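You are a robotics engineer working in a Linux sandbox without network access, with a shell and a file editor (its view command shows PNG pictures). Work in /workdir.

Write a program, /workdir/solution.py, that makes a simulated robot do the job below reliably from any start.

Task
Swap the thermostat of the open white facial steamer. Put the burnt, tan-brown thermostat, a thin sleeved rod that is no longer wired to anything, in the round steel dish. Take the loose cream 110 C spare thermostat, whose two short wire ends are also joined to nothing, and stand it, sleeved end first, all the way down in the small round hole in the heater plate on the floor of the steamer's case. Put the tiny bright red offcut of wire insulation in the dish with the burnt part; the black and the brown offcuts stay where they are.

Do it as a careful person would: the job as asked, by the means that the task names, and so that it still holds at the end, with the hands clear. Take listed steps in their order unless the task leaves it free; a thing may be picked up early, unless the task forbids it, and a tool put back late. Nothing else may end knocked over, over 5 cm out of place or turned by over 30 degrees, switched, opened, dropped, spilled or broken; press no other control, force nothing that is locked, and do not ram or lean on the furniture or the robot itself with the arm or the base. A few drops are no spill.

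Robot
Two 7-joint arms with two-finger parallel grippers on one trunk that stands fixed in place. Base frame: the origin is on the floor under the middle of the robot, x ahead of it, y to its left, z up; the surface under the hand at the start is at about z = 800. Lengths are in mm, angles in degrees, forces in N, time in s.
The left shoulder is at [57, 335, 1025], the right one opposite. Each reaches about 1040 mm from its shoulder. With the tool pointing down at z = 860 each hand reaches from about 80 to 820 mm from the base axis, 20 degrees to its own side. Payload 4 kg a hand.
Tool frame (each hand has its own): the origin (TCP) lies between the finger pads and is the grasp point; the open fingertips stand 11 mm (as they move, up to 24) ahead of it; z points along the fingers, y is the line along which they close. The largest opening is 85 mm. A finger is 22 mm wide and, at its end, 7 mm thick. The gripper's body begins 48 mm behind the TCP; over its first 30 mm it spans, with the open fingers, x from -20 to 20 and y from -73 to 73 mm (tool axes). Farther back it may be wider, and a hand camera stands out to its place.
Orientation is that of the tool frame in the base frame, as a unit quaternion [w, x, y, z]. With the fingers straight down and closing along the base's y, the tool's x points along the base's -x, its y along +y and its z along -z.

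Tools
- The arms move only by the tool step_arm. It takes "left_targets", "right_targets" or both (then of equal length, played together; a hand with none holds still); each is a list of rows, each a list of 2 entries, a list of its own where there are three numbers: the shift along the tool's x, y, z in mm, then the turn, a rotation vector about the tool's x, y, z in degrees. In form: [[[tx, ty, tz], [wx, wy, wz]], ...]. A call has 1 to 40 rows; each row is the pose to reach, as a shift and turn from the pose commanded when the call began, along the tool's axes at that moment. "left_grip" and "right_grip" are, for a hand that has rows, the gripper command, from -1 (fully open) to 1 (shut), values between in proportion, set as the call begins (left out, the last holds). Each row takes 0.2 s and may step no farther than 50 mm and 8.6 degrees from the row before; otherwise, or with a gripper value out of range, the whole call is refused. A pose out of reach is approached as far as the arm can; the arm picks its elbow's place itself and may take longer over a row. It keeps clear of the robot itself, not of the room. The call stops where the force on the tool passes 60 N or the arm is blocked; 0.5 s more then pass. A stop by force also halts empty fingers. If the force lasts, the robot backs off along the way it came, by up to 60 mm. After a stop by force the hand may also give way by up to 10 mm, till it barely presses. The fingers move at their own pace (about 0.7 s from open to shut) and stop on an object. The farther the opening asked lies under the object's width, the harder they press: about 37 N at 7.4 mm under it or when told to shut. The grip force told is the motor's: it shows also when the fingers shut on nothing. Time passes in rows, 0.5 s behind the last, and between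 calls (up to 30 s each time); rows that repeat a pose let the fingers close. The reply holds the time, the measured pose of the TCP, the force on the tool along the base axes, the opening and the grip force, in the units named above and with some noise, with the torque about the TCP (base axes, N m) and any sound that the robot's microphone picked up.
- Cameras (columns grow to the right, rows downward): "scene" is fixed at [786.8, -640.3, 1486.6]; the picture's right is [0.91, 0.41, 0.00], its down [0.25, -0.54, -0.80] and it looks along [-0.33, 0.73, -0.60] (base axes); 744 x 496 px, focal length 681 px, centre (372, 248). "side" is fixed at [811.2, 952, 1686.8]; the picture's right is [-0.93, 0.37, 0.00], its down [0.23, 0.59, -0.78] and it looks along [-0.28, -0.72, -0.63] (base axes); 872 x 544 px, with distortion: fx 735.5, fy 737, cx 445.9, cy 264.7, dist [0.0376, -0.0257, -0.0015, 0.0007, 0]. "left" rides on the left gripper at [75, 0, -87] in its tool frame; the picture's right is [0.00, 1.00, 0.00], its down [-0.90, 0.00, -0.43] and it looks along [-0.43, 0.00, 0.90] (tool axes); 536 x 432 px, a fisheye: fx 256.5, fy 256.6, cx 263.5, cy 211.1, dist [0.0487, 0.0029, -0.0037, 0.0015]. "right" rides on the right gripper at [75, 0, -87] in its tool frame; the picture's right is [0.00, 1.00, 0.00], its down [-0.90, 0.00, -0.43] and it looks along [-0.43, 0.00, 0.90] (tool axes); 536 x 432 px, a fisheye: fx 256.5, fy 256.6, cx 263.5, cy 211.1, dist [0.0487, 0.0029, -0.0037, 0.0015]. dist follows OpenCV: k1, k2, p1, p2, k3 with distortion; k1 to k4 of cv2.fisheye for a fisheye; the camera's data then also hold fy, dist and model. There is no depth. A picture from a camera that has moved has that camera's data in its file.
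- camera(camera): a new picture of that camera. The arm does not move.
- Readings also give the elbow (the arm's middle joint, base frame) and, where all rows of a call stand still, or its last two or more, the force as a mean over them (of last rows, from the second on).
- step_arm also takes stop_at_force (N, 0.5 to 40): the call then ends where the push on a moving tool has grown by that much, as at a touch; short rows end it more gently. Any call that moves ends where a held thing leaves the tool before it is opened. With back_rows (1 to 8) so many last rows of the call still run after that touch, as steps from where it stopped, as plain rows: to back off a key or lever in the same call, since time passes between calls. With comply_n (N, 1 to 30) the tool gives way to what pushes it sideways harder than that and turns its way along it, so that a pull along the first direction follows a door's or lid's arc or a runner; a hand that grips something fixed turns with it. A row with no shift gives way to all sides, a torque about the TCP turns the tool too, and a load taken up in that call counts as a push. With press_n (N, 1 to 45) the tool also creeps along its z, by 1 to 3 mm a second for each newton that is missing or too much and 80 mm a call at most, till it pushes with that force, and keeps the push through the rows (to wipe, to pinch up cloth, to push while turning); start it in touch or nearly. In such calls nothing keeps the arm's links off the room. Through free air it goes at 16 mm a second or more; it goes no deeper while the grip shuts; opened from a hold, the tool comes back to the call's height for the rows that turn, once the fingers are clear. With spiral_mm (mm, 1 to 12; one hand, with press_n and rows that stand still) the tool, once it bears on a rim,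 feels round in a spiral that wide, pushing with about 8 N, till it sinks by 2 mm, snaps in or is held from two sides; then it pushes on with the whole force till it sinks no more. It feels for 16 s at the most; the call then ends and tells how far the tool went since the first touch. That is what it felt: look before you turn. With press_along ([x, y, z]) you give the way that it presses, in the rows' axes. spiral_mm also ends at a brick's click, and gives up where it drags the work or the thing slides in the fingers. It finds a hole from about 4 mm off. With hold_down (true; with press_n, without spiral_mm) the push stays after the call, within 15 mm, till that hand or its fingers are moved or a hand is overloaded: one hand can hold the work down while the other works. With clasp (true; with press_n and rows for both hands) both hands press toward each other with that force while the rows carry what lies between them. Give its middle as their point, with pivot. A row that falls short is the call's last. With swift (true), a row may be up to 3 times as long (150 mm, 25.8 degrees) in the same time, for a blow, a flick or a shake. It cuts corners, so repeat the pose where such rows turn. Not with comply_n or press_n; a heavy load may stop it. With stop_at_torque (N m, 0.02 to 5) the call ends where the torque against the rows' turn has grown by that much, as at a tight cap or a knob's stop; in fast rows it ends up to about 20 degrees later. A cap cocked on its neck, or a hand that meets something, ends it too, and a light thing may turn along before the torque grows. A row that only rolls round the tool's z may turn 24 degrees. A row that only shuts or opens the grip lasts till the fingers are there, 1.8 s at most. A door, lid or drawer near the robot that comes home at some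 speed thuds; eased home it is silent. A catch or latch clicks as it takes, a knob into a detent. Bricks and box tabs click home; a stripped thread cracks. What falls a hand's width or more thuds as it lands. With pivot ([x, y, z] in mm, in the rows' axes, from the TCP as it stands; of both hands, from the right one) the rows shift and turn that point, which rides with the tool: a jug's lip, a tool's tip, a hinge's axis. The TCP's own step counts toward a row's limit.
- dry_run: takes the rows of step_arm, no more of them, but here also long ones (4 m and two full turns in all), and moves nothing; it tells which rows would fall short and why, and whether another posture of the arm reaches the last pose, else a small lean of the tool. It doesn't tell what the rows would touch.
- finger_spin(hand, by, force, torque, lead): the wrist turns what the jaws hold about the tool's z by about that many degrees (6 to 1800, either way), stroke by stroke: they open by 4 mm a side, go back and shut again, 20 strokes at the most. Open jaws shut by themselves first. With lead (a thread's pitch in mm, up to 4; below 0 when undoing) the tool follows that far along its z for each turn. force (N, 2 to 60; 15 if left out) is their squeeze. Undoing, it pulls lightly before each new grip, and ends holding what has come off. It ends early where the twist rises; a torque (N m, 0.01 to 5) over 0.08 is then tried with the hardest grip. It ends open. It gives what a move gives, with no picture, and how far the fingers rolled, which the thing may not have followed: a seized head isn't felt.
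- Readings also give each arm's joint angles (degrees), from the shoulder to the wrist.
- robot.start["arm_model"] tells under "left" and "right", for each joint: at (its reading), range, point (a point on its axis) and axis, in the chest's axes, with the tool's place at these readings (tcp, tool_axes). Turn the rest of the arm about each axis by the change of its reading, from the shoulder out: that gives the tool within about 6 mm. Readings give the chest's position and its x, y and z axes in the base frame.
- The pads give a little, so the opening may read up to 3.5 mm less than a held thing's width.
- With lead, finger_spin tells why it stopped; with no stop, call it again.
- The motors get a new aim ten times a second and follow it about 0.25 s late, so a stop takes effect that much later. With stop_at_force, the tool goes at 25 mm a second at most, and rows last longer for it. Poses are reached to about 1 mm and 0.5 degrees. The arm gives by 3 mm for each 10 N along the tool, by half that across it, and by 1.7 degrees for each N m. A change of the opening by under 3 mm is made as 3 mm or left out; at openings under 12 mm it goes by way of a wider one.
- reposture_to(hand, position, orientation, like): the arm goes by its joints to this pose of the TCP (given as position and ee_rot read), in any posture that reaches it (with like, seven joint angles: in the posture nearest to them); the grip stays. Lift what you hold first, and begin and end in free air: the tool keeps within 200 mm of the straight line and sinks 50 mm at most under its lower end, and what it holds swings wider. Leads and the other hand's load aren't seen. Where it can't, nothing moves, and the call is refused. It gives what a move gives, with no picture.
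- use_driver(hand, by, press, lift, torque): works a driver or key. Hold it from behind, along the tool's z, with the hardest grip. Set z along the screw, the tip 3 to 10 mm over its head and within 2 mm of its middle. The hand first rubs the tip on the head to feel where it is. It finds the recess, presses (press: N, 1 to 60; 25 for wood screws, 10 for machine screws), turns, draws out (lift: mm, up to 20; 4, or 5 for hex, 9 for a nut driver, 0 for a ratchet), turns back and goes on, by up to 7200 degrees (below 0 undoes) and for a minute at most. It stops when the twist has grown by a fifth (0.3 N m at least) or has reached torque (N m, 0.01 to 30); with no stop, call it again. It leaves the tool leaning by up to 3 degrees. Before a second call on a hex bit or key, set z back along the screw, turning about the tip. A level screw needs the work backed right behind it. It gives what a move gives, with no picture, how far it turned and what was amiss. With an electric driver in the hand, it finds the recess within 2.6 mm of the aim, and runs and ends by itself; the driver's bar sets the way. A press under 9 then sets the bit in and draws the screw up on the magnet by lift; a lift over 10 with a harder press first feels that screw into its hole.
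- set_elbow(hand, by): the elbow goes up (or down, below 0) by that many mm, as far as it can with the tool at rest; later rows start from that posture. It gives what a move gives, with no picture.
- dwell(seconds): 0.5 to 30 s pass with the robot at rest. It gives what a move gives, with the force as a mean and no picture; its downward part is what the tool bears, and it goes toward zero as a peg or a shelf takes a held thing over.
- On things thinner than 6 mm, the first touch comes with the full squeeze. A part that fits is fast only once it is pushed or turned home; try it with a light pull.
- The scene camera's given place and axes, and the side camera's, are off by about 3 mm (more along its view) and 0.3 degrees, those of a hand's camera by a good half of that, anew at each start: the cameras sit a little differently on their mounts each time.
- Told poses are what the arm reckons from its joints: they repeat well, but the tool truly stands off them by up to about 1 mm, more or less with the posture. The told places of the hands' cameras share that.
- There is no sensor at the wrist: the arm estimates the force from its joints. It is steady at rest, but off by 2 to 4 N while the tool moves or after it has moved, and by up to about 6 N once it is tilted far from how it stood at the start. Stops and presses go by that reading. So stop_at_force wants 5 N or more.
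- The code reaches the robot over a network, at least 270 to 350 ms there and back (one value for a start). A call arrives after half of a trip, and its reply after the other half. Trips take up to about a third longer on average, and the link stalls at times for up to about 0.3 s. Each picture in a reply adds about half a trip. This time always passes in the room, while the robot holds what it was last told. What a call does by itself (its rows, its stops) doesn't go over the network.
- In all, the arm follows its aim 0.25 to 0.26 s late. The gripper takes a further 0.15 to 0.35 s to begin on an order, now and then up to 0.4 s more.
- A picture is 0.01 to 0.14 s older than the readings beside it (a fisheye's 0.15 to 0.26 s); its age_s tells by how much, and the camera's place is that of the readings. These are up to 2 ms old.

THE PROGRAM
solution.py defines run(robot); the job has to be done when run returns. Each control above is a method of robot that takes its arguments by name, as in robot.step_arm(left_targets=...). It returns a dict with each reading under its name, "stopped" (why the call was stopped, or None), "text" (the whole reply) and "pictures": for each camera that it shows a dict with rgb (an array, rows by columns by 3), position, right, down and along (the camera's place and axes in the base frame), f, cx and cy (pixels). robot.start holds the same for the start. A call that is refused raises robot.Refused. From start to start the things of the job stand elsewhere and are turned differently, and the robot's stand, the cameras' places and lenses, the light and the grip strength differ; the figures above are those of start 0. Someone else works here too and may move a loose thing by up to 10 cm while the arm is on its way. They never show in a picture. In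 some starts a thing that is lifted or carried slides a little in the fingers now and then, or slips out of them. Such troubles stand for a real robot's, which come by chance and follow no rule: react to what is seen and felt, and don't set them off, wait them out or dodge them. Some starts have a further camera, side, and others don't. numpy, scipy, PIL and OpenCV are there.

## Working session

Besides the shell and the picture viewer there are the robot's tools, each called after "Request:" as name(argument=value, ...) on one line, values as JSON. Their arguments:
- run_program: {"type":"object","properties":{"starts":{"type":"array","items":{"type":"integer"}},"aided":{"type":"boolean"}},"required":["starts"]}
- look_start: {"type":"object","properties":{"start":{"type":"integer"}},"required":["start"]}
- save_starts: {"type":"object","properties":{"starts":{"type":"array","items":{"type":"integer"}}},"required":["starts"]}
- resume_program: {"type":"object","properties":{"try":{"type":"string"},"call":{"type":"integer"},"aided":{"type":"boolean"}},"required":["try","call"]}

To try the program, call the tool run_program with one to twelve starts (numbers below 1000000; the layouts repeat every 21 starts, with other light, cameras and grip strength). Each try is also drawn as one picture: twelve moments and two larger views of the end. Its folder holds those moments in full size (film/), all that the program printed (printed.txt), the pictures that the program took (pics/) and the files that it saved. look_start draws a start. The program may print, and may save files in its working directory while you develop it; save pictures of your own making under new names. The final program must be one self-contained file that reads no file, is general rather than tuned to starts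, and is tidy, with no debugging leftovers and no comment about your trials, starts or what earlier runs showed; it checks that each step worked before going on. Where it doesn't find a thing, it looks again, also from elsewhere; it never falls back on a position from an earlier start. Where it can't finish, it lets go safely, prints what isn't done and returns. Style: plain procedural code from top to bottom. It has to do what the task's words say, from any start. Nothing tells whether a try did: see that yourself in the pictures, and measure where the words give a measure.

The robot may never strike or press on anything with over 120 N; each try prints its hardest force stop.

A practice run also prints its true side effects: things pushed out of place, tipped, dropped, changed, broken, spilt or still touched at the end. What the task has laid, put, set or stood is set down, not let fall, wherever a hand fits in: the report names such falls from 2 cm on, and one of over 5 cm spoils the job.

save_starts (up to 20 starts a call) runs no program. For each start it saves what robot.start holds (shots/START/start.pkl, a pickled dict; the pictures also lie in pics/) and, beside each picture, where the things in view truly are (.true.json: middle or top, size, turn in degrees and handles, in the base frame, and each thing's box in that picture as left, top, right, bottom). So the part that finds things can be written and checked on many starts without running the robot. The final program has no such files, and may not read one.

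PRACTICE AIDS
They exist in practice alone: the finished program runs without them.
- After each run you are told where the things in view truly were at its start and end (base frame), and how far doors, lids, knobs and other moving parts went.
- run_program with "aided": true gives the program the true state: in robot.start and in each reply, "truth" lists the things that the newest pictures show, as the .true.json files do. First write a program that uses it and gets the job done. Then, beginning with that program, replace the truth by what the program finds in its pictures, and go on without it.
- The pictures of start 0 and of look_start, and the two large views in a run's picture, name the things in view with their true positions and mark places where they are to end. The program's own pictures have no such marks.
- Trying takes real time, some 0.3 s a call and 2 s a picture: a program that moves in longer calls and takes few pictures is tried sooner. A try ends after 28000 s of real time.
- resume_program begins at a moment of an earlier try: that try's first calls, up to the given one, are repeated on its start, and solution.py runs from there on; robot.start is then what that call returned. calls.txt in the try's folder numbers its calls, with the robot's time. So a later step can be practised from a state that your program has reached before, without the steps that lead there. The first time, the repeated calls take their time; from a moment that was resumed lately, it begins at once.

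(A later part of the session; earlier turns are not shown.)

```bash
cd /workdir && cat src/d_find.py
```

```text
# ---------------------------------------------------------------- finding things

def edge_field(views, points, faint):
    """Edge directions on a grid, as doubled angles, averaged over the views that show it."""
    total, count = np.zeros(points.shape[:2], complex), np.zeros(points.shape[:2])
    for view in views:
        shade = cv2.GaussianBlur(np.log(colours(view, points) + 12), (0, 0), 0.8)
        slope = np.gradient(shade, axis=0) + 1j * np.gradient(shade, axis=1)
        seen = in_sight(view, points)
        total += seen * (slope ** 2).mean(2) / ((np.abs(slope) ** 2).mean(2) + faint ** 2)
        count += seen
    return total / np.maximum(count, 1)


def outline_marks(outline):
    """Evenly spaced points of an outline, as complex numbers, and its directions there."""
    corners = np.append(outline, outline[:1], 0) @ (1, 1j)
    run = np.append(0, np.cumsum(np.abs(np.diff(corners))))
    marks = np.interp(np.linspace(0, run[-1], 240, endpoint=False), run, corners)
    tangents = np.roll(marks, -1) - np.roll(marks, 1)
    return marks, tangents / np.abs(tangents)


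def fit_outline(views, outline, height, centre, half, yaws):
    """Where a level outline fits the edges best: (x, y, yaw) and the share that fits."""
    marks, tangents = outline_marks(outline)
    size = np.abs(marks).max()
    points = level_grid(centre, height, half + size, 4.0)
    field, best = edge_field(views, points, 0.06), (-1, None)
    reach = int(size / 4) + 2
    for yaw in yaws:
        spin = np.exp(1j * np.radians(yaw))
        cells = np.round(-marks * spin / 4) + reach * (1 + 1j)
        pattern = np.zeros((2 * reach + 1, 2 * reach + 1), complex)
        np.add.at(pattern, (cells.real.astype(int), cells.imag.astype(int)),
                  -np.conj(tangents * spin) ** 2)
        fit = fftconvolve(field, pattern, "same").real
        peak = np.unravel_index(fit.argmax(), fit.shape)
        if fit[peak] > best[0]:
            best = fit[peak], np.array([*points[peak][:2], yaw])
    points = level_grid(best[1], height, size + 20, 2.0)
    field, corner = edge_field(views, points, 0.05), points[0, 0, :2] @ (1, 1j)

    def misfits(place):
        spin = np.exp(1j * np.radians(place[2]))
        cells = (marks * spin + place[0] + 1j * place[1] - corner) / 2
        found = map_coordinates(field, [cells.real, cells.imag], order=1)
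        return (found * np.conj(tangents * spin) ** 2).real

    place = minimize(lambda p: misfits(p).mean(), best[1], method="Nelder-Mead", options=dict(
        initial_simplex=best[1] + np.vstack([np.zeros(3), 3 * np.eye(3)]), xatol=0.05)).x
    return place, -misfits(place).sum() / max(np.count_nonzero(misfits(place)), 0.7 * len(marks))


def find_steamer(views, centre, half):
    """Notes the steamer's place and turn; tells whether its rim was seen."""
    place, share = fit_outline(views, RIM, RIM_HEIGHT, centre, half, range(0, 360, 4))
    if share > 0.55:
        state["steamer"] = place
    return share > 0.55


def find_dish(views, centre, half):
    """Notes the dish's place; tells whether its rim was seen."""
    rim = np.array([DISH_RADIUS * level(a)[:2] for a in range(0, 360, 6)])
    place, share = fit_outline(views, rim, DISH_HEIGHT, centre, half, [0])
    if share > 0.58:
        state["dish"] = place[:2]
    return share > 0.58


def behind_steamer(view, point):
    """Whether the line of sight to a point meets the steamer."""
    shares = np.linspace(0, RIM_HEIGHT, 8) / (view["position"][2] - TABLE)
    sight = point + shares[:, None] * (view["position"] - point)
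    return outside(sight, on_steamer(RIM)).min() < 0


def find_things(view, kind, centre, half, rest=GROUND):
    """Bars of the kind's size and colour that lie at about the height `rest`.

    Each is (doubt, middle, direction), the least doubtful first. Far from the camera a thin
    thing blurs into the ground, so the bounds widen with the distance.
    """
    grain = 0.5 if half < 150 else 1.0
    points = level_grid(centre, rest + kind["width"] / 2, half, grain)
    image, seen = colours(view, points), in_sight(view, points)
    shade = cv2.GaussianBlur(np.log(image + 10) @ np.float32(kind["tint"]), (0, 0), 0.7 / grain)
    span = int((kind["width"] + 9) / grain) | 1
    relief = cv2.morphologyEx(shade, cv2.MORPH_TOPHAT, np.ones((span, span), np.uint8))
    inner = cv2.erode(np.uint8(seen), np.ones((3, 3), np.uint8), borderValue=0) > 0
    glare, found = (image * view["white"]).max(2) > 238, []
    for threshold in kind["levels"]:
        _, labels, boxes, _ = cv2.connectedComponentsWithStats(np.uint8((relief > threshold) & seen))
        areas, usual = boxes[:, 4] * grain ** 2, kind["length"] * kind["width"]
        for label in np.flatnonzero((areas > 0.4 * usual) & (areas < 2 * usual + 130)):
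            left, top, width, height = boxes[label, :4]
            box = np.s_[top:top + height, left:left + width]
            part = labels[box] == label
            spots, weights = points[box][part], relief[box][part]
            middle = spots.mean(0)
            spread, directions = np.linalg.eigh(np.cov(spots[:, :2].T))
            thickness, length = np.sqrt(12 * np.abs(spread))
            shades = image[box][part][np.argsort(np.where(glare[box][part], 0, -weights))]
            red, green, blue = shades[:len(shades) // 3].mean(0) + 1
            warm, yellow = np.log(red / blue), np.log(green / blue)
            slack = np.clip((np.linalg.norm(middle - view["position"]) - 210) / 600, 0, 0.45)
            if (inner[box][part].all() and abs(length - kind["length"]) < 6 + 6 * slack
                    and kind["width"] * 0.55 < thickness < kind["width"] + 4 + 6 * slack
                    and areas[label] > 0.8 * length * thickness
                    and 0.35 < threshold / weights.max() < 0.8
                    and kind["warm"][0] * (1 - slack) < warm < kind["warm"][1] * (1 + slack)
                    and kind["yellow"][0] - 0.15 * slack < yellow < kind["yellow"][1]
                    and not behind_steamer(view, middle)):
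                doubt = (abs(length - kind["length"]) / 12 + slack
                         + abs(yellow - np.mean(kind["yellow"])) / np.ptp(kind["yellow"])
                         - min(weights.max() / kind["levels"][-1], 1.3))
                found.append((doubt, middle, np.array([*directions[:, 1], 0])))
    return distinct(found)


def distinct(things):
    """The least doubtful of the things at each place, in order."""
    things = sorted(things, key=lambda thing: thing[0])
    return [thing for index, thing in enumerate(things)
            if all(np.linalg.norm(thing[1] - better[1]) > 18 for better in things[:index])]


def wire_side(view, middle, direction):
    """The direction from the middle of a lying thermostat to its wire ends."""
    marks = []
    for way in (direction, -direction):
        points = grid(middle + 31 * way, way, np.cross(UP, way), (5, 7), 0.5)
        shade = np.log(colours(view, points).mean(2) + 10)
        relief = shade - cv2.blur(shade, (11, 1))
        marks.append(np.abs(cv2.blur(relief, (1, 9))[:, 6:-6]).mean())
    return direction if marks[0] > marks[1] else -direction


def sleeve_end(view, middle, way):
    """Where the cream sleeve ends on the line from its middle along `way`, or None."""
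    points = grid(middle + SLEEVE / 2 * way, way, unit(np.cross(way, view["position"] - middle)),
                  (19, 6), 0.5)
    shade = cv2.blur(np.log(colours(view, points)[..., 1] + 10), (7, 5))
    drop = (shade[:-8] - shade[8:]) * (shade[:-8] > shade.max() - 0.7)
    row, column = np.unravel_index(drop.argmax(), drop.shape)
    if drop[row, column] < 0.3:
        return None
    sight = unit(view["position"] - middle)
    end_face = ROD_RADIUS * abs(sight @ way) / np.linalg.norm(np.cross(sight, way))
    return points[row + 4, points.shape[1] // 2] - end_face * way


def disc_contrast(shade, grain, inner, outer):
    """For each cell, the mean of a disc about it less the mean of a ring about that."""
    reach = int(outer[1] / grain)
    radius = grain * np.hypot(*np.mgrid[-reach:reach + 1, -reach:reach + 1])
    disc, ring = radius < inner, (radius > outer[0]) & (radius < outer[1])
    return cv2.filter2D(shade, -1, disc / disc.sum() - ring / ring.sum())


def find_hole(view, near):
    """The middle of the black mouth of the hole, or None."""
    points = level_grid(near, HOLE_HEIGHT, 18, 0.25)
    shade = colours(view, points)[..., :2].mean(2)
    brass = np.median(shade)
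    contrast = disc_contrast(np.minimum(shade / brass, 0.9), 0.25, HOLE_RADIUS - 0.3, (5.3, 7.5))
    contrast[~in_sight(view, points) | (np.linalg.norm(points - near, axis=2) > 10)] = 0
    cell = np.unravel_index(contrast.argmin(), contrast.shape)
    return points[cell] if contrast[cell] < -0.38 else None


def find_hanging_end(view, near, way):
    """The middle of the sleeve's lower end on a rod that points along `way` from the fingers."""
    aside = view["tool"][:, 1]
    points = grid(near, np.cross(aside, way), aside, (22, 10), 0.25)
    shade = np.log(colours(view, points)[..., 1:].mean(2) + 15)
    ahead, across = 0.25 * np.mgrid[-26:27, -26:27]
    radius = np.where(ahead > 0, np.hypot(ahead, across), np.abs(across)) + 9 * (ahead < -2)
    body, rim = radius < ROD_RADIUS - 0.5, (radius > ROD_RADIUS + 0.2) & (radius < ROD_RADIUS + 2.7)
    contrast = cv2.filter2D(shade, -1, body / body.sum() - rim / rim.sum())
    contrast[~in_sight(view, points + ROD_RADIUS * np.cross(aside, way))
             | (np.abs((points - view["tcp"]) @ aside) > 3.5)] = 0
    cell = np.unravel_index(contrast.argmax(), contrast.shape)
    return points[cell] if contrast[cell] > 0.45 else None


def hole_filled(view, hole):
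    """Whether the light end of a sleeve stands where the black hole was."""
    points = level_grid(hole, HOLE_HEIGHT - HOLE_DEPTH + CAP + SLEEVE, 18, 0.25)
    shade = colours(view, points)[..., 1:].mean(2)
    over_hole = np.linalg.norm(points[..., :2] - hole[:2], axis=2) < 3
    return np.quantile(shade[over_hole], 0.4) > 0.7 * np.median(shade)
```

```bash
cd /workdir && cat src/e_job.py; cat src/dev.py; cat tr.py
```

```text
# ---------------------------------------------------------------- searching

def survey(index):
    """Pictures of the bench from both hands, from one of several pairs of high poses."""
    x, y, z, lean = SURVEY[index]
    play({hand: route(hand, np.array([x, y * side, TABLE + z]), frame(0, lean))
          for hand, side in SIDE.items()}, jaws=85)
    return [look(hand) for hand in SIDE]


def find_fixtures(views):
    """Adds to the views till they show the steamer and the dish."""
    for index in range(len(SURVEY)):
        views = views + survey(index)
        if "steamer" not in state:
            find_steamer(views[-2:], (600, 0), 450)
        if "steamer" in state and any(find_dish(some, (550, 0), 560) for some in (views, views[-2:])):
            state["views"] = views
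            return
    raise Unfinished("the steamer or the dish is not to be seen")


def in_dish(point):
    return np.linalg.norm(point[:2] - state["dish"]) < DISH_RADIUS - 6


def rest_at(point):
    return DISH_FLOOR if in_dish(point) else GROUND


def note_place(kind, point):
    """Keeps the place round which a thing is to be looked for first."""
    state["places"][kind["name"]] = np.array([*point[:2], TABLE])


def spot(view, kind, near, half):
    """The thing's middle and direction in a close picture, or None; a spare's is to its wires."""
    things = find_things(view, kind, near, half, rest_at(near))
    if not things or things[0][0] > 0.25:
        return None
    _, middle, direction = things[0]
    note_place(kind, middle)
    return middle, wire_side(view, middle, direction) if kind is SPARE else direction


def inspect(kind, place, swing=0.0):
    """Looks closely round a place with the handier hand; the thing if it is there."""
    for hand in sorted(SIDE, key=lambda h: np.linalg.norm(place - state[h]["shoulder"])
                       + 0.6 * np.linalg.norm(place - pose(h)[0])):
        view = look_at(hand, place, swing)
        if view is not None:
            find_dish([view], state["dish"], 120)
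            return spot(view, kind, place, 145)
    return None


def find(kind):
    """Where a thing lies now: first where it was last known, then all over the bench."""
    tried = []
    for index in range(len(SURVEY) + 1):
        if kind["name"] in state["places"] and index < 3:
            thing = inspect(kind, state["places"][kind["name"]], (0, 70, -70)[index])
            if thing:
                return thing
        views = survey(index - 1) if index else state["views"]
        likely = distinct([thing for view in views
                           for thing in find_things(view, kind, view["position"], 450)])
        for doubt, place, _ in likely[:2]:
            if doubt < 0.1 + 0.15 * index and all(np.linalg.norm(place - p) > 30 for p in tried):
                tried.append(place)
                state["places"].setdefault(kind["name"], place)
                thing = inspect(kind, place)
                if thing:
                    return thing
    raise Unfinished(f"the {kind['name']} is not to be seen")


# ---------------------------------------------------------------- picking up and setting down

def standing(point, axes):
    """The TCP that stands the fingertips on a point."""
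    return point - (FINGERTIP - 3) * axes[:, 2] + (3 + 11 * abs(axes[2, 0])) * UP


def can_stand(hand, point, axes, room):
    """Whether the hand reaches down to a point in these axes, with that much room round it."""
    position = standing(point, axes)
    return (all(reaches(hand, position + rise * UP, axes) for rise in (-8, 25))
            and clearance(hand, position, axes, with_dish=not in_dish(point)) > room)


def reach_down(hand, point, headings):
    """The most upright axes, with one of the headings, in which the fingertips reach a point."""
    bearing = azimuth_of(point - state[hand]["shoulder"])
    for lean in sorted(range(-32, 33, 4), key=abs):
        for heading in sorted(headings, key=lambda h: abs(wrap(h - bearing))):
            if can_stand(hand, point, frame(heading, lean), 4):
                return frame(heading, lean)
    return None


def lower(hand, point, axes):
    """Feels down till the fingertips touch; tells whether that was at the point's height."""
    position = standing(point, axes)
    if move(hand, position + 12 * UP, axes, step=5, touch=8):
        if not move(hand, position - 9 * UP, axes, step=2, touch=6):
            return abs(pose(hand)[0][2] - position[2]) < 7
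    return False


def lift(hand):
    return move(hand, *raised(hand, *pose(hand), CARRY))


def nip_offcut(hand):
    """Closes gently while the fingertips press on the ground, so that they do not ride over it."""
    for _ in range(2):
        command(**still(hand, 3), press_n=8)
        command(**still(hand, 3), **ask_jaws(hand, OFFCUT["width"] - 1.2), press_n=8)
        if opening(hand) > OFFCUT["width"] - 0.1:
            break
        set_jaws(hand, OFFCUT["jaws"])
    shift(hand, 8 * UP, step=2)


def pinch(hand, kind, point, axes):
    """Closes the fingers on a thing that lies at the point and lifts it; tells whether it came."""
    if lower(hand, point, axes):
        if kind is OFFCUT:
            nip_offcut(hand)
        else:
            set_jaws(hand, 0)
        if not holding(hand):
            set_jaws(hand, JAWS_READY)
    lift(hand)
    return holding(hand)


def grip_point(kind, middle, direction):
    """Where the fingertips stand: a spare is held near its cap, which leaves the wire ends free."""
    point = np.array([*middle[:2], TABLE + rest_at(middle)])
    return point - 9 * direction if kind is SPARE else point


def choose_grasp(kind, middle, direction, hands):
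    """A hand, its axes and whether that grip serves the next step; None if no hand reaches."""
    point, heading = grip_point(kind, middle, direction), azimuth_of(direction)
    either_way = [heading, heading + 180]
    if kind is SPARE:
        useful = [(hand, [heading]) for hand in hands if hand != state["fitter"]]
    else:
        useful = [(hand, either_way) for hand in hands if dish_pose(hand, 0)]
    for serves, options in ((True, useful), (False, [(hand, either_way) for hand in hands])):
        grasps = [(hand, reach_down(hand, point, headings), serves) for hand, headings in options]
        grasps = [grasp for grasp in grasps if grasp[1] is not None]
        if grasps:
            return min(grasps, key=lambda grasp: 5000 * abs(grasp[1][2, 0])
                       + np.linalg.norm(point - state[grasp[0]]["shoulder"]))
    return None


def take(kind):
    """Picks a thing up and tells with which hand; None if it belongs in the dish and lies there."""
    for _ in range(10):
        thing = find(kind)
        if kind is not SPARE and in_dish(thing[0]):
            return None
        grasp = choose_grasp(kind, *thing, SIDE)
        if grasp is None:
            raise Unfinished(f"the {kind['name']} lies out of reach")
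        hand, axes, _ = grasp
        behind = grip_point(kind, *thing) - 8 * level(azimuth_of(axes[:, 0]))
        if not travel(hand, *raised(hand, standing(behind, axes), axes, CARRY), jaws=kind["jaws"]):
            continue
        again = spot(look(hand), kind, thing[0], 60)
        grasp = again and choose_grasp(kind, *again, [hand])
        if (not grasp or np.linalg.norm(again[0] - thing[0]) > 20
                or grasp[1][:, 0] @ axes[:, 0] < 0.9):
            continue
        _, axes, serves = grasp
        state[hand].update(kind=kind, along=axes.T @ again[1], depth=FINGERTIP - ROD_RADIUS,
                           lean=np.degrees(np.arcsin(axes[2, 0])))
        if pinch(hand, kind, grip_point(kind, *again), axes):
            if serves:
                return hand
            lay_down(hand)
    raise Unfinished(f"the {kind['name']} could not be picked up")


def still_held(hand):
    """Whether the hand has its thing; that is looked for under the hand if it has not."""
    note_place(state[hand]["kind"], pose(hand)[0])
    return holding(hand)


def set_down(hand, point, axes):
    """Lowers the held thing onto the point and lets go; tells whether it was set down there."""
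    rests = lower(hand, point, axes) and still_held(hand)
    if rests:
        set_jaws(hand, JAWS_READY)
    lift(hand)
    return rests


def headings_near(hand):
    now = azimuth_of(pose(hand)[1][:, 0])
    return [now + turned for turned in sorted(range(-165, 181, 15), key=abs)]


def bare_places():
    """Places on the bench between the arms, the barest and most central first."""
    points = level_grid((470, 0), GROUND, 260, 4.0)
    clutter = cv2.dilate(np.abs(edge_field(state["views"], points, 0.15)), np.ones((23, 23)))
    cost = clutter + np.linalg.norm(points[..., :2] - (450, 0), axis=2) / 1000
    cost += np.linalg.norm(points[..., :2] - state["dish"], axis=2) < DISH_RADIUS + 70
    some = np.s_[35:100:8, 15:120:8]
    return points[some].reshape(-1, 3)[cost[some].ravel().argsort()]


def lay_down(hand):
    """Lays the held thing on a bare place, turned so that it can be taken in a useful grip."""
    for point in bare_places()[:12]:
        for heading in headings_near(hand):
            axes = frame(heading, state[hand]["lean"])
            grasp = can_stand(hand, point, axes, 25) and choose_grasp(
                state[hand]["kind"], point, axes @ state[hand]["along"], SIDE)
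            if grasp and grasp[2] and abs(grasp[1][2, 0]) < 0.01:
                travel(hand, *raised(hand, standing(point, axes), axes, CARRY))
                if not still_held(hand) or set_down(hand, point, axes):
                    return
                break
    raise Unfinished(f"there is no place to lay the {state[hand]['kind']['name']} down")


# ---------------------------------------------------------------- the dish

def dish_pose(hand, lean):
    """A point on the dish's floor, clear of what lies there, and axes that reach it."""
    middle = np.array([*state["dish"], TABLE + DISH_FLOOR])
    for heading in headings_near(hand):
        point, axes = middle + 20 * state.get("free side", level(heading + 90)), frame(heading, lean)
        if can_stand(hand, point, axes, 15):
            return point, axes
    return None


def carry_to_dish(hand):
    """Sets the held thing down in the dish; tells whether it is then seen there."""
    for swing in (0, 60, -60, 0, 0):
        goal = dish_pose(hand, state[hand]["lean"])
        if goal is None:
            break
        point, axes = goal
        behind = point - 25 * level(azimuth_of(axes[:, 0]))
        travel(hand, *raised(hand, standing(behind, axes), axes, CARRY))
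        if not still_held(hand):
            return False
        expected = state["dish"]
        if not find_dish([look(hand)], expected, 110):
            view = look_at(hand, expected, swing)
            if view is not None:
                find_dish([view], expected, 200)
        elif np.linalg.norm(state["dish"] - expected) < 8:
            if set_down(hand, point + (*(state["dish"] - expected), 0), axes):
                thing = spot(look(hand), state[hand]["kind"], point, 70)
                return thing is not None and in_dish(thing[0])
    if still_held(hand):
        lay_down(hand)
        find_fixtures([])
    return False


def put_in_dish(kind):
    for _ in range(6):
        hand = take(kind)
        if hand is None or carry_to_dish(hand):
            state["free side"] = level(azimuth_of(state["dish"] - state["places"][kind["name"]][:2]))
            return
    raise Unfinished(f"the {kind['name']} did not get into the dish")


# ---------------------------------------------------------------- the spare

def by_hole(offset=(0, 0), rise=0.0):
    """A point that lies off the hole's mouth by an offset in the steamer's frame."""
    return np.array([*on_steamer(HOLE_AT + offset), TABLE + HOLE_HEIGHT + rise])


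def choose_fitter():
    """Notes the hand and the heading with which the fingers get down to the hole."""
    for turned in sorted(range(-170, 181, 15), key=lambda angle: abs(angle - 10)):
        heading = state["steamer"][2] + turned
        axes = frame(heading, INSERT_LEAN)
        deepest = by_hole(rise=PROTRUSION - HOLE_DEPTH) - FINGERTIP * axes[:, 2]
        bulk = deepest + HAND_BULK @ axes.T
        room = np.maximum(-outside(bulk, on_steamer(RIM)), bulk[:, 2] - TABLE - RIM_HEIGHT).min()
        for hand in sorted(SIDE, key=lambda h: np.linalg.norm(deepest - state[h]["shoulder"])):
            if room > 8 and all(reaches(hand, deepest + rise * UP, axes) for rise in (0, 85)):
                state.update(fitter=hand, fit_heading=heading)
                return
    raise Unfinished("no hand reaches the hole")


def meeting_poses(giver):
    """Poses of both hands, in a V over the bench, and the way that the spare's cap then points."""
    side = SIDE[giver]
    down, fingers = unit([0, side, -1]), unit([0, -side, -1])
    give_axes = (np.column_stack([-down, np.cross(down, fingers), fingers])
                 @ turn(turn_between(state[giver]["along"], [1, 0, 0])))
    take_axes = turn(turn_between(-UP, down)) @ frame(0, INSERT_LEAN)
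    for tip in [np.array([x, y * side, TABLE + z]) for z in (100, 150, 220)
                for x in (440, 400, 480, 360) for y in (-60, 0, -120, 60)]:
        give_at = tip - 13 * down - state[giver]["depth"] * give_axes[:, 2]
        take_at = tip - PROTRUSION * down - FINGERTIP * take_axes[:, 2]
        if all(reaches(hand, position, axes) and clearance(hand, position, axes) > 30
               for hand, position, axes in (
                   (giver, give_at, give_axes), (giver, give_at - 130 * fingers, give_axes),
                   (other(giver), take_at, take_axes),
                   (other(giver), take_at - 120 * down, take_axes))):
            return (give_at, give_axes), (take_at, take_axes), down
    raise Unfinished("there is no room to pass the spare from hand to hand")


def pass_spare(giver, taker):
    """Gives the spare to the fitting hand; tells whether that holds it by the wire ends."""
    give, (take_at, take_axes), down = meeting_poses(giver)
    if arrived(giver, *give) or travel(giver, *give):
        play({taker: route(taker, take_at - 120 * down, take_axes)}, jaws=JAWS_READY)
        move(taker, take_at - 40 * down, take_axes)
    if still_held(giver) and arrived(taker, take_at - 40 * down, take_axes):
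        view = look(giver)
        way = view["tool"] @ state[giver]["along"]
        gripped = view["tcp"] + state[giver]["depth"] * view["tool"][:, 2]
        end = sleeve_end(view, gripped + 10 * way, way)
        if end is not None:
            fingertips = end + (PROTRUSION - CAP - SLEEVE) * way
            if move(taker, fingertips - FINGERTIP * take_axes[:, 2], take_axes, step=5, touch=8):
                set_jaws(taker, 0)
    if holding(taker) and opening(taker) < 2 * ROD_RADIUS - 1.5:
        state[taker]["kind"] = SPARE
        set_jaws(giver, JAWS_READY)
        shift(giver, 15 * down - 30 * give[1][:, 2])
        shift(giver, 25 * down - 100 * give[1][:, 2])
        go_home(giver)
        return still_held(taker)
    back_away(taker, down)
    if still_held(giver):
        lay_down(giver)
    return False


def back_away(hand, down):
    """Opens the fitting hand and takes it away along the spare."""
    set_jaws(hand, JAWS_READY)
    shift(hand, -90 * down)
    go_home(hand)


def take_back(giver, taker):
    """Closes the first hand on the sleeve again, which also sets a turned spare straight."""
    state[giver].update(along=np.array([1.0, 0, 0]), depth=12.0, lean=0.0)
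    (give_at, give_axes), take_pose, down = meeting_poses(giver)
    if travel(taker, *take_pose) and holding(taker):
        play({giver: route(giver, give_at - 130 * give_axes[:, 2], give_axes)}, jaws=85)
        move(giver, give_at - 40 * give_axes[:, 2], give_axes)
        if move(giver, give_at, give_axes, step=5, touch=8):
            set_jaws(giver, 0)
    if not holding(giver):
        set_jaws(giver, 60)
        go_home(giver)
    if holding(giver) or not still_held(taker):
        back_away(taker, down)


def over_case(hand, tip):
    """The pose that holds the tip, given in the tool's frame, over the hole and above the rim."""
    for lean in np.arange(INSERT_LEAN, 50, 3):
        axes = frame(state["fit_heading"], lean)
        position = by_hole(PAST_SPLICE, RIM_HEIGHT + 22 - HOLE_HEIGHT) - axes @ tip
        if reaches(hand, position, axes):
            return position, axes
    raise Unfinished("no hand reaches over the steamer")


def measure_tip(view, tip, way):
    """The tip in the tool's frame as this picture shows it, or None."""
    tool = view["tool"]
    end = find_hanging_end(view, view["tcp"] + tool @ (tip - CAP * way), tool @ way)
    return None if end is None else tool.T @ (end - view["tcp"]) + CAP * way


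def sight_hole(hand, axes, tip):
    """The hole, and the tip in the tool's frame, once two pictures agree on the tip; else None.

    Both come from the same camera in the same attitude, so the error of its mount drops out.
    """
    last = None
    for offset in SIGHTING:
        move(hand, by_hole(offset, 48) - axes @ tip, axes, step=10, touch=10)
        if not holding(hand):
            break
        view = look(hand)
        hole, seen = find_hole(view, by_hole()), measure_tip(view, tip, axes.T @ -UP)
        if all(each is not None for each in (hole, seen, last)) and np.linalg.norm(seen - last) < 1.2:
            return hole, (seen + last) / 2
        last = seen
    return None


def feel_into_hole(hand, mouth, axes):
    """Takes the tip past the splice and down the hole till it touches; tells how deep it got."""
    aside = by_hole(PAST_SPLICE) - by_hole()
    way = [(mouth + offset, axes) for offset in (aside + 42 * UP, aside + 12 * UP, 6 * UP)]
    if play({hand: path(hand, way, 5)}, touch=8) and move(hand, mouth + 5 * UP, axes):
        move(hand, mouth - (HOLE_DEPTH + 5) * UP, axes, step=1.5, touch=6)
    return mouth[2] - pose(hand)[0][2]


def insert_spare(hand):
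    """Stands the spare in the hole; tells whether it is then seen there."""
    axes = frame(state["fit_heading"], INSERT_LEAN)
    straight = FINGERTIP * UP + PROTRUSION * (axes.T @ -UP)
    state[hand]["load"] = [straight]
    there = travel(hand, *over_case(hand, straight))
    state[hand]["load"] = []
    if not (still_held(hand) and there):
        return False
    hole, tip, seated = by_hole(), straight, False
    for nudge in [np.zeros(3)] * 2 + [1.8 * level(angle) for angle in range(0, 360, 90)]:
        sighted = sight_hole(hand, axes, tip)
        if sighted is None or np.linalg.norm(sighted[1] - straight) > 9:
            break
        hole, tip = sighted
        mouth = hole + nudge - axes @ tip
        depth = feel_into_hole(hand, mouth, axes)
        if depth > HOLE_DEPTH - 8:
            set_jaws(hand, 12)
        shift(hand, (depth + 45) * UP, step=8)
        if not holding(hand):
            break
    if not holding(hand):
        for offset in SIGHTING[:2]:
            move(hand, by_hole(offset, 48) - axes @ tip, axes, step=10, touch=10)
            seated = seated or hole_filled(look(hand), hole)
    move(hand, *over_case(hand, straight))
    return seated


def fit_spare():
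    taker = state["fitter"]
    giver = other(taker)
    for _ in range(5):
        if not holding(giver) and not holding(taker):
            take(SPARE)
        if (holding(taker) or pass_spare(giver, taker)) and insert_spare(taker):
            return
        if holding(taker):
            take_back(giver, taker)
    raise Unfinished("the spare did not get into the hole")


# ---------------------------------------------------------------- the job

def let_go():
    """Sets down whatever a hand still holds."""
    try:
        if holding(state["fitter"]) and state[state["fitter"]]["kind"] is SPARE:
            take_back(other(state["fitter"]), state["fitter"])
        for hand in SIDE:
            if holding(hand):
                lay_down(hand)
    except Unfinished as trouble:
        print(f"Letting go where the hand is, because {trouble}.")
    for hand in SIDE:
        if holding(hand):
            shift(hand, (TABLE - pose(hand)[0][2]) * UP, step=3, touch=6)
            set_jaws(hand, JAWS_READY)
            lift(hand)


def run(robot):
    state.clear()
    state.update(robot=robot, reading=robot.start, places={},
                 **{hand: {"load": [], "asked": 85} for hand in SIDE})
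    measure_arms(robot.start)
    to_do = ["put the burnt thermostat in the dish", "stand the spare in the hole",
             "put the red offcut in the dish", "see that the burnt thermostat is still in the dish"]
    try:
        find_fixtures([prepared(robot.start["pictures"][hand], hand) for hand in SIDE])
        choose_fitter()
        put_in_dish(BURNT)
        to_do.pop(0)
        fit_spare()
        to_do.pop(0)
        put_in_dish(OFFCUT)
        to_do.pop(0)
        put_in_dish(BURNT)
        print("The burnt thermostat and the red offcut lie in the dish; the spare stands in the hole.")
    except (Unfinished, robot.Refused) as trouble:
        print(f"Stopped: {trouble}. Not done: {'; '.join(to_do)}.")
        if any(holding(hand) for hand in SIDE):
            let_go()
    for hand in SIDE:
        go_home(hand)


# ================= development wrapper =================
import pickle as _pk, traceback as _tb, builtins as _bi
_run=run
TRUTH={}
LOG=[]
_F=open('trace.txt','w')
def _t(*a): _bi.print(*a,file=_F,flush=True)
def _r(x,n=1):
    if isinstance(x,dict): return x.get('name','{}')
    if isinstance(x,(tuple,list)): return '('+','.join(_r(y,n) for y in x)+')'
    if isinstance(x,np.ndarray): return str(np.round(x,n).tolist()) if x.size<5 else '[..]'
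    if isinstance(x,(float,np.floating)): return str(round(float(x),2))
    return str(x)
def _trace(name):
    f=globals()[name]
    def g(*a,**k):
        r=f(*a,**k); _t('    >',name,*[_r(x) for x in a if isinstance(x,str) or (isinstance(x,dict) and 'tint' in x)],'=',_r(r)); return r
    globals()[name]=g
for _n in ('fit_outline','spot','sleeve_end','find_hole','measure_tip','hole_filled','pinch','lower','carry_to_dish','pass_spare','insert_spare','lay_down','take_back','feel_into_hole','let_go'):
    if _n in globals(): _trace(_n)
class _Proxy:
    def __init__(s,r): s.r=r; s.start=r.start; s.Refused=r.Refused; s.n=0; s.note(r.start)
    def note(s,r):
        for t in r.get('truth') or []:
            if t['name']=='insulation offcut' and t['name'] in TRUTH and t['centre'][1]<-380: continue
            o=TRUTH.get(t['name']); TRUTH[t['name']]=t
            if o and t['name'] in('steel parts dish','facial steamer','red wire splice') and np.linalg.norm(np.subtract(o['centre'],t['centre']))>2: _t('    TRUTH moved',t['name'],o['centre'],t['centre'])
    def __getattr__(s,k):
        f=getattr(s.r,k)
        def g(**a):
            who='<'.join([x.name for x in _tb.extract_stack()[-2::-1] if x.name not in('command','play','g','run','_run','<module>','_run_code','_run_module_as_main','<listcomp>')][:3])
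            r=f(**a); s.n+=1; s.note(r)
            if k=='camera':
                c=a['camera']; d=dict(r['pictures'][c]); rgb=d.pop('rgb')
                LOG.append(dict(n=s.n,camera=c,pic=d,who=who,truth=r.get('truth'),known=dict(TRUTH),reading={x:y for x,y in state['reading'].items() if x not in('pictures','truth','arm_model')},tag=who))
                _t(f'[{s.n}] cam#{len(LOG)-1} {c} {who}')
                for t in r.get('truth') or []:
                    if t['name'] in('spare thermostat','burnt thermostat','insulation offcut'):
                        for h in SIDE:
                            p,R=pose(h); q=R.T@(np.array(t['centre'])-p)
                            if holding(h) and np.linalg.norm(q)<70: _t('    TRUTH in',h,t['name'],_r(q),t['yaw'],t['tilt'])
            else:
                hs=[h for h in('left','right') if h+'_targets' in a] or [a.get('hand','right')]
                ex=[l[:90] for l in r['text'].split('\n') if not any(l.startswith(x) for x in('time','left_','right_','chest','left joints allow','right joints allow'))]
                ex=['TOUCH' if 'changed by as much' in l or 'changed by as m' in l else l for l in ex]
                _t(f"[{s.n}] t={r.get('time')} {who}",*[f"{h[0].upper()}{r.get(h+'_position')} o={r.get(h+'_opening')} Fz={r.get(h+'_ft_force')[2]}" for h in hs],ex or '')
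            return r
        return g
def run(robot):
    try: _run(_Proxy(robot))
    finally:
        _pk.dump(dict(log=LOG,start={k:v for k,v in robot.start.items()}),open('log.pkl','wb'))
import sys,re,glob
for d in sys.argv[1:]:
    out=[];n=0
    for l in open(d+'/trace.txt'):
        l=l.rstrip()
        m=re.match(r'\[(\d+)\]',l)
        if m:
            n=m.group(1)
            ex=re.search(r"\[['\"](.*)\]$",l)
            if ex and ex.group(1).strip("'\"")!='TOUCH': out.append(f'[{n}]!'+l.split(' ',2)[2][:150])
            elif 'cam#' in l and 'survey' in l and 'left' in l: out.append('SURVEY')
            continue
        l=l.strip()
        if l.startswith('TRUTH moved red wire'): continue
        if l.startswith('TRUTH moved'): out.append(l); continue
        if l.startswith('TRUTH in'): p=l.split(); out.append(f'{{{p[2][0]}:'+''.join(l[l.index('['):].split('] ')[0].split())+'] '+l.split('] ')[1]+'}'); continue
        l=l[2:].replace(' thermostat','').replace('red offcut','offcut')
        if l.startswith('fit_outline'): out.append('f'+l.split(',')[-1][:-1]); continue
        if l.startswith('lower') and 'True' in l: continue
        if l.startswith(('sleeve_end','find_hole')) and 'None' not in l: continue
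        if l.startswith('spot') and 'None' not in l:
            v=re.findall(r'-?\d+\.?\d*',l); out.append(f'{l.split()[1]}@{float(v[0]):.0f},{float(v[1]):.0f}({v[3]},{v[4]})'); continue
        out.append(l.replace('measure_tip = ','tip').replace(', ',','))
    print('==',d); print(' | '.join(out))
```

```bash
cd /workdir && python3 tr.py runs/014_start{11,14,16,17,18}; ls runs/014_start18 runs/014_start18/film
```

```text
== runs/014_start11
SURVEY | f0.73 | f0.73 | f-0.0 | burnt@778,169(-1.0,-0.0) | burnt@775,169(-1.0,-0.0) | pinch left burnt = True | {l:[-7.0,0.3,20.8] -90.0 90} | f0.76 | burnt@364,384(-1.0,-0.0) | carry_to_dish left = True | f-0.0 | spare@484,-222(-0.0,-1.0) | spot spare = None | f0.0 | spare@484,-222(-0.0,-1.0) | spare@479,-222(0.0,-1.0) | pinch left spare = True | {l:[18.2,0.3,20.7] 1.0 45} | pass_spare left right = True | {r:[-5.2,-0.6,41.9] 10.0 0} | tip[-11.3,1.5,72.8] | {r:[-4.8,-0.2,41.1] 10.0 0} | tip[-10.8,1.3,72.9] | feel_into_hole right = 34.68 | hole_filled = True | insert_spare right = True | f0.13 | offcut@503,-99(-1.0,0.0) | offcut@500,-100(-1.0,-0.0) | [69]!nip_offcut<pinch<take L[499.7, -102.5, 824.1] o=2.0 Fz=2.3 ['stopped in row 3 (left hand): the held thing left the tool; the commanded pose is now the | pinch left offcut = False | f0.19 | offcut@492,-51(-1.0,-0.3) | offcut@493,-50(-1.0,-0.3) | pinch left offcut = True | {l:[0.9,0.1,22.6] -54.0 90} | f0.69 | offcut@362,347(-0.9,-0.5) | carry_to_dish left = True | f0.92 | burnt@365,384(-1.0,0.0)
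== runs/014_start14
SURVEY | f0.74 | f0.76 | f-0.0 | burnt@779,220(-1.0,-0.0) | burnt@776,220(-1.0,-0.0) | pinch left burnt = True | {l:[-6.7,-0.4,20.6] -90.0 90} | f0.8 | burnt@360,227(-1.0,0.0) | carry_to_dish left = True | f0.23 | spare@481,-170(0.0,-1.0) | spare@480,-173(0.0,-1.0) | pinch left spare = True | {l:[16.3,-0.3,21.1] 0.0 45} | pass_spare left right = True | {r:[-4.9,-0.1,44.3] 10.0 0} | tip[-9.6,-1.2,73.2] | {r:[-5.2,0.3,43.9] 10.0 0} | tip[-9.3,-1.3,73.3] | feel_into_hole right = 30.69 | hole_filled = True | insert_spare right = True | f0.9 | offcut@501,-47(-1.0,-0.0) | offcut@498,-52(-1.0,0.0) | pinch right offcut = False | f0.89 | offcut@497,-20(-1.0,-0.2) | offcut@495,-25(-1.0,-0.2) | pinch right offcut = True | {r:[-1.9,0.1,23.5] 8.0 90} | f0.82 | offcut@356,181(-1.0,-0.2) | carry_to_dish right = True | f0.9 | burnt@360,226(-1.0,0.0)
== runs/014_start16
SURVEY | f0.74 | f0.8 | f-0.0 | burnt@729,221(-1.0,0.0) | burnt@726,222(-1.0,0.0) | pinch left burnt = True | {l:[-6.6,-0.3,20.6] -90.0 90} | f0.72 | burnt@335,392(-1.0,0.0) | carry_to_dish left = True | f-0.0 | spare@429,-172(0.0,-1.0) | spare@432,-172(0.0,-1.0) | pinch left spare = True | {l:[18.4,-0.2,20.9] -2.0 45} | pass_spare left right = True | {r:[-5.1,0.2,41.4] 9.0 0} | tip[-12.7,0.7,72.4] | {r:[-5.1,1.0,40.5] 9.0 1} | tip[-12.9,0.7,72.3] | feel_into_hole right = 3.08 | {r:[-5.5,0.3,41.3] 9.0 1} | tip[-12.6,0.5,72.4] | {r:[-5.0,0.8,40.8] 9.0 1} | tip[-12.8,0.7,72.3] | feel_into_hole right = 34.28 | hole_filled = True | insert_spare right = True | f0.16 | offcut@449,-50(-1.0,0.0) | offcut@451,-52(-1.0,-0.0) | pinch left offcut = True | {l:[1.5,0.2,21.4] 55.0 86} | f0.75 | offcut@332,352(-0.9,0.5) | carry_to_dish left = True | f0.88 | burnt@335,392(-1.0,0.0)
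== runs/014_start17
SURVEY | f0.73 | f0.8 | f-0.0 | burnt@781,218(-1.0,0.0) | burnt@779,218(-1.0,-0.0) | pinch left burnt = True | {l:[-9.4,-0.1,20.7] -90.0 90} | f0.82 | burnt@357,276(-1.0,0.0) | carry_to_dish left = True | f0.22 | spare@481,-171(0.0,-1.0) | spare@479,-175(0.0,-1.0) | pinch left spare = True | {l:[14.3,-0.0,20.9] 2.0 45} | pass_spare left right = True | {r:[-6.2,-0.7,42.9] 10.0 0} | tip[-12.0,0.5,72.6] | {r:[-6.1,-0.5,43.6] 10.0 1} | tip[-12.0,0.2,72.6] | feel_into_hole right = 31.79 | hole_filled = True | insert_spare right = True | f0.63 | offcut@500,-49(-1.0,-0.0) | offcut@499,-50(1.0,0.0) | pinch right offcut = False | f0.62 | offcut@503,-28(-1.0,0.1) | offcut@501,-30(-1.0,0.1) | pinch right offcut = False | f0.67 | offcut@508,5(-1.0,0.3) | offcut@506,4(-0.9,0.3) | pinch right offcut = False | f0.81 | offcut@508,1(-1.0,0.3) | offcut@506,-0(-1.0,0.3) | pinch right offcut = True | {r:[-1.2,0.5,22.5] -104.0 90} | f0.86 | offcut@354,244(-1.0,0.3) | carry_to_dish right = True | f0.93 | burnt@358,276(-1.0,-0.0)
== runs/014_start18
SURVEY | f0.74 | f0.85 | f0.14 | burnt@728,220(-1.0,0.0) | burnt@726,220(-1.0,-0.0) | pinch left burnt = True | {l:[-7.1,-0.2,20.5] -90.0 90} | f0.82 | burnt@325,-22(-1.0,-0.0) | carry_to_dish left = True | f0.87 | spare@431,-173(0.0,-1.0) | spare@429,-171(0.0,-1.0) | pinch left spare = True | {l:[19.0,0.2,20.4] 0.0 45} | pass_spare left right = True | {r:[-5.9,0.5,39.6] 11.0 1} | tip[-14.4,1.7,71.9] | {r:[-5.8,0.8,40.3] 11.0 1} | tip[-14.4,2.0,71.9] | feel_into_hole right = 35.08 | hole_filled = True | insert_spare right = True | f0.86 | offcut@450,-51(-1.0,-0.0) | offcut@451,-49(-1.0,-0.0) | pinch right offcut = True | {r:[0.1,-0.8,22.4] -93.0 90} | f0.79 | offcut@323,-53(-1.0,-0.0) | carry_to_dish right = True | f0.83 | burnt@326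,-22(-1.0,-0.0)
runs/014_start18:
calls.txt
film
film.png
log.pkl
pics
printed.txt
solution.py
trace.txt

runs/014_start18/film:
00_0s.png
01_14s.png
02_26s.png
03_46s.png
04_60s.png
05_73s.png
06_87s.png
07_98s.png
08_110s.png
09_133s.png
10_149s.png
11_162s.png
```

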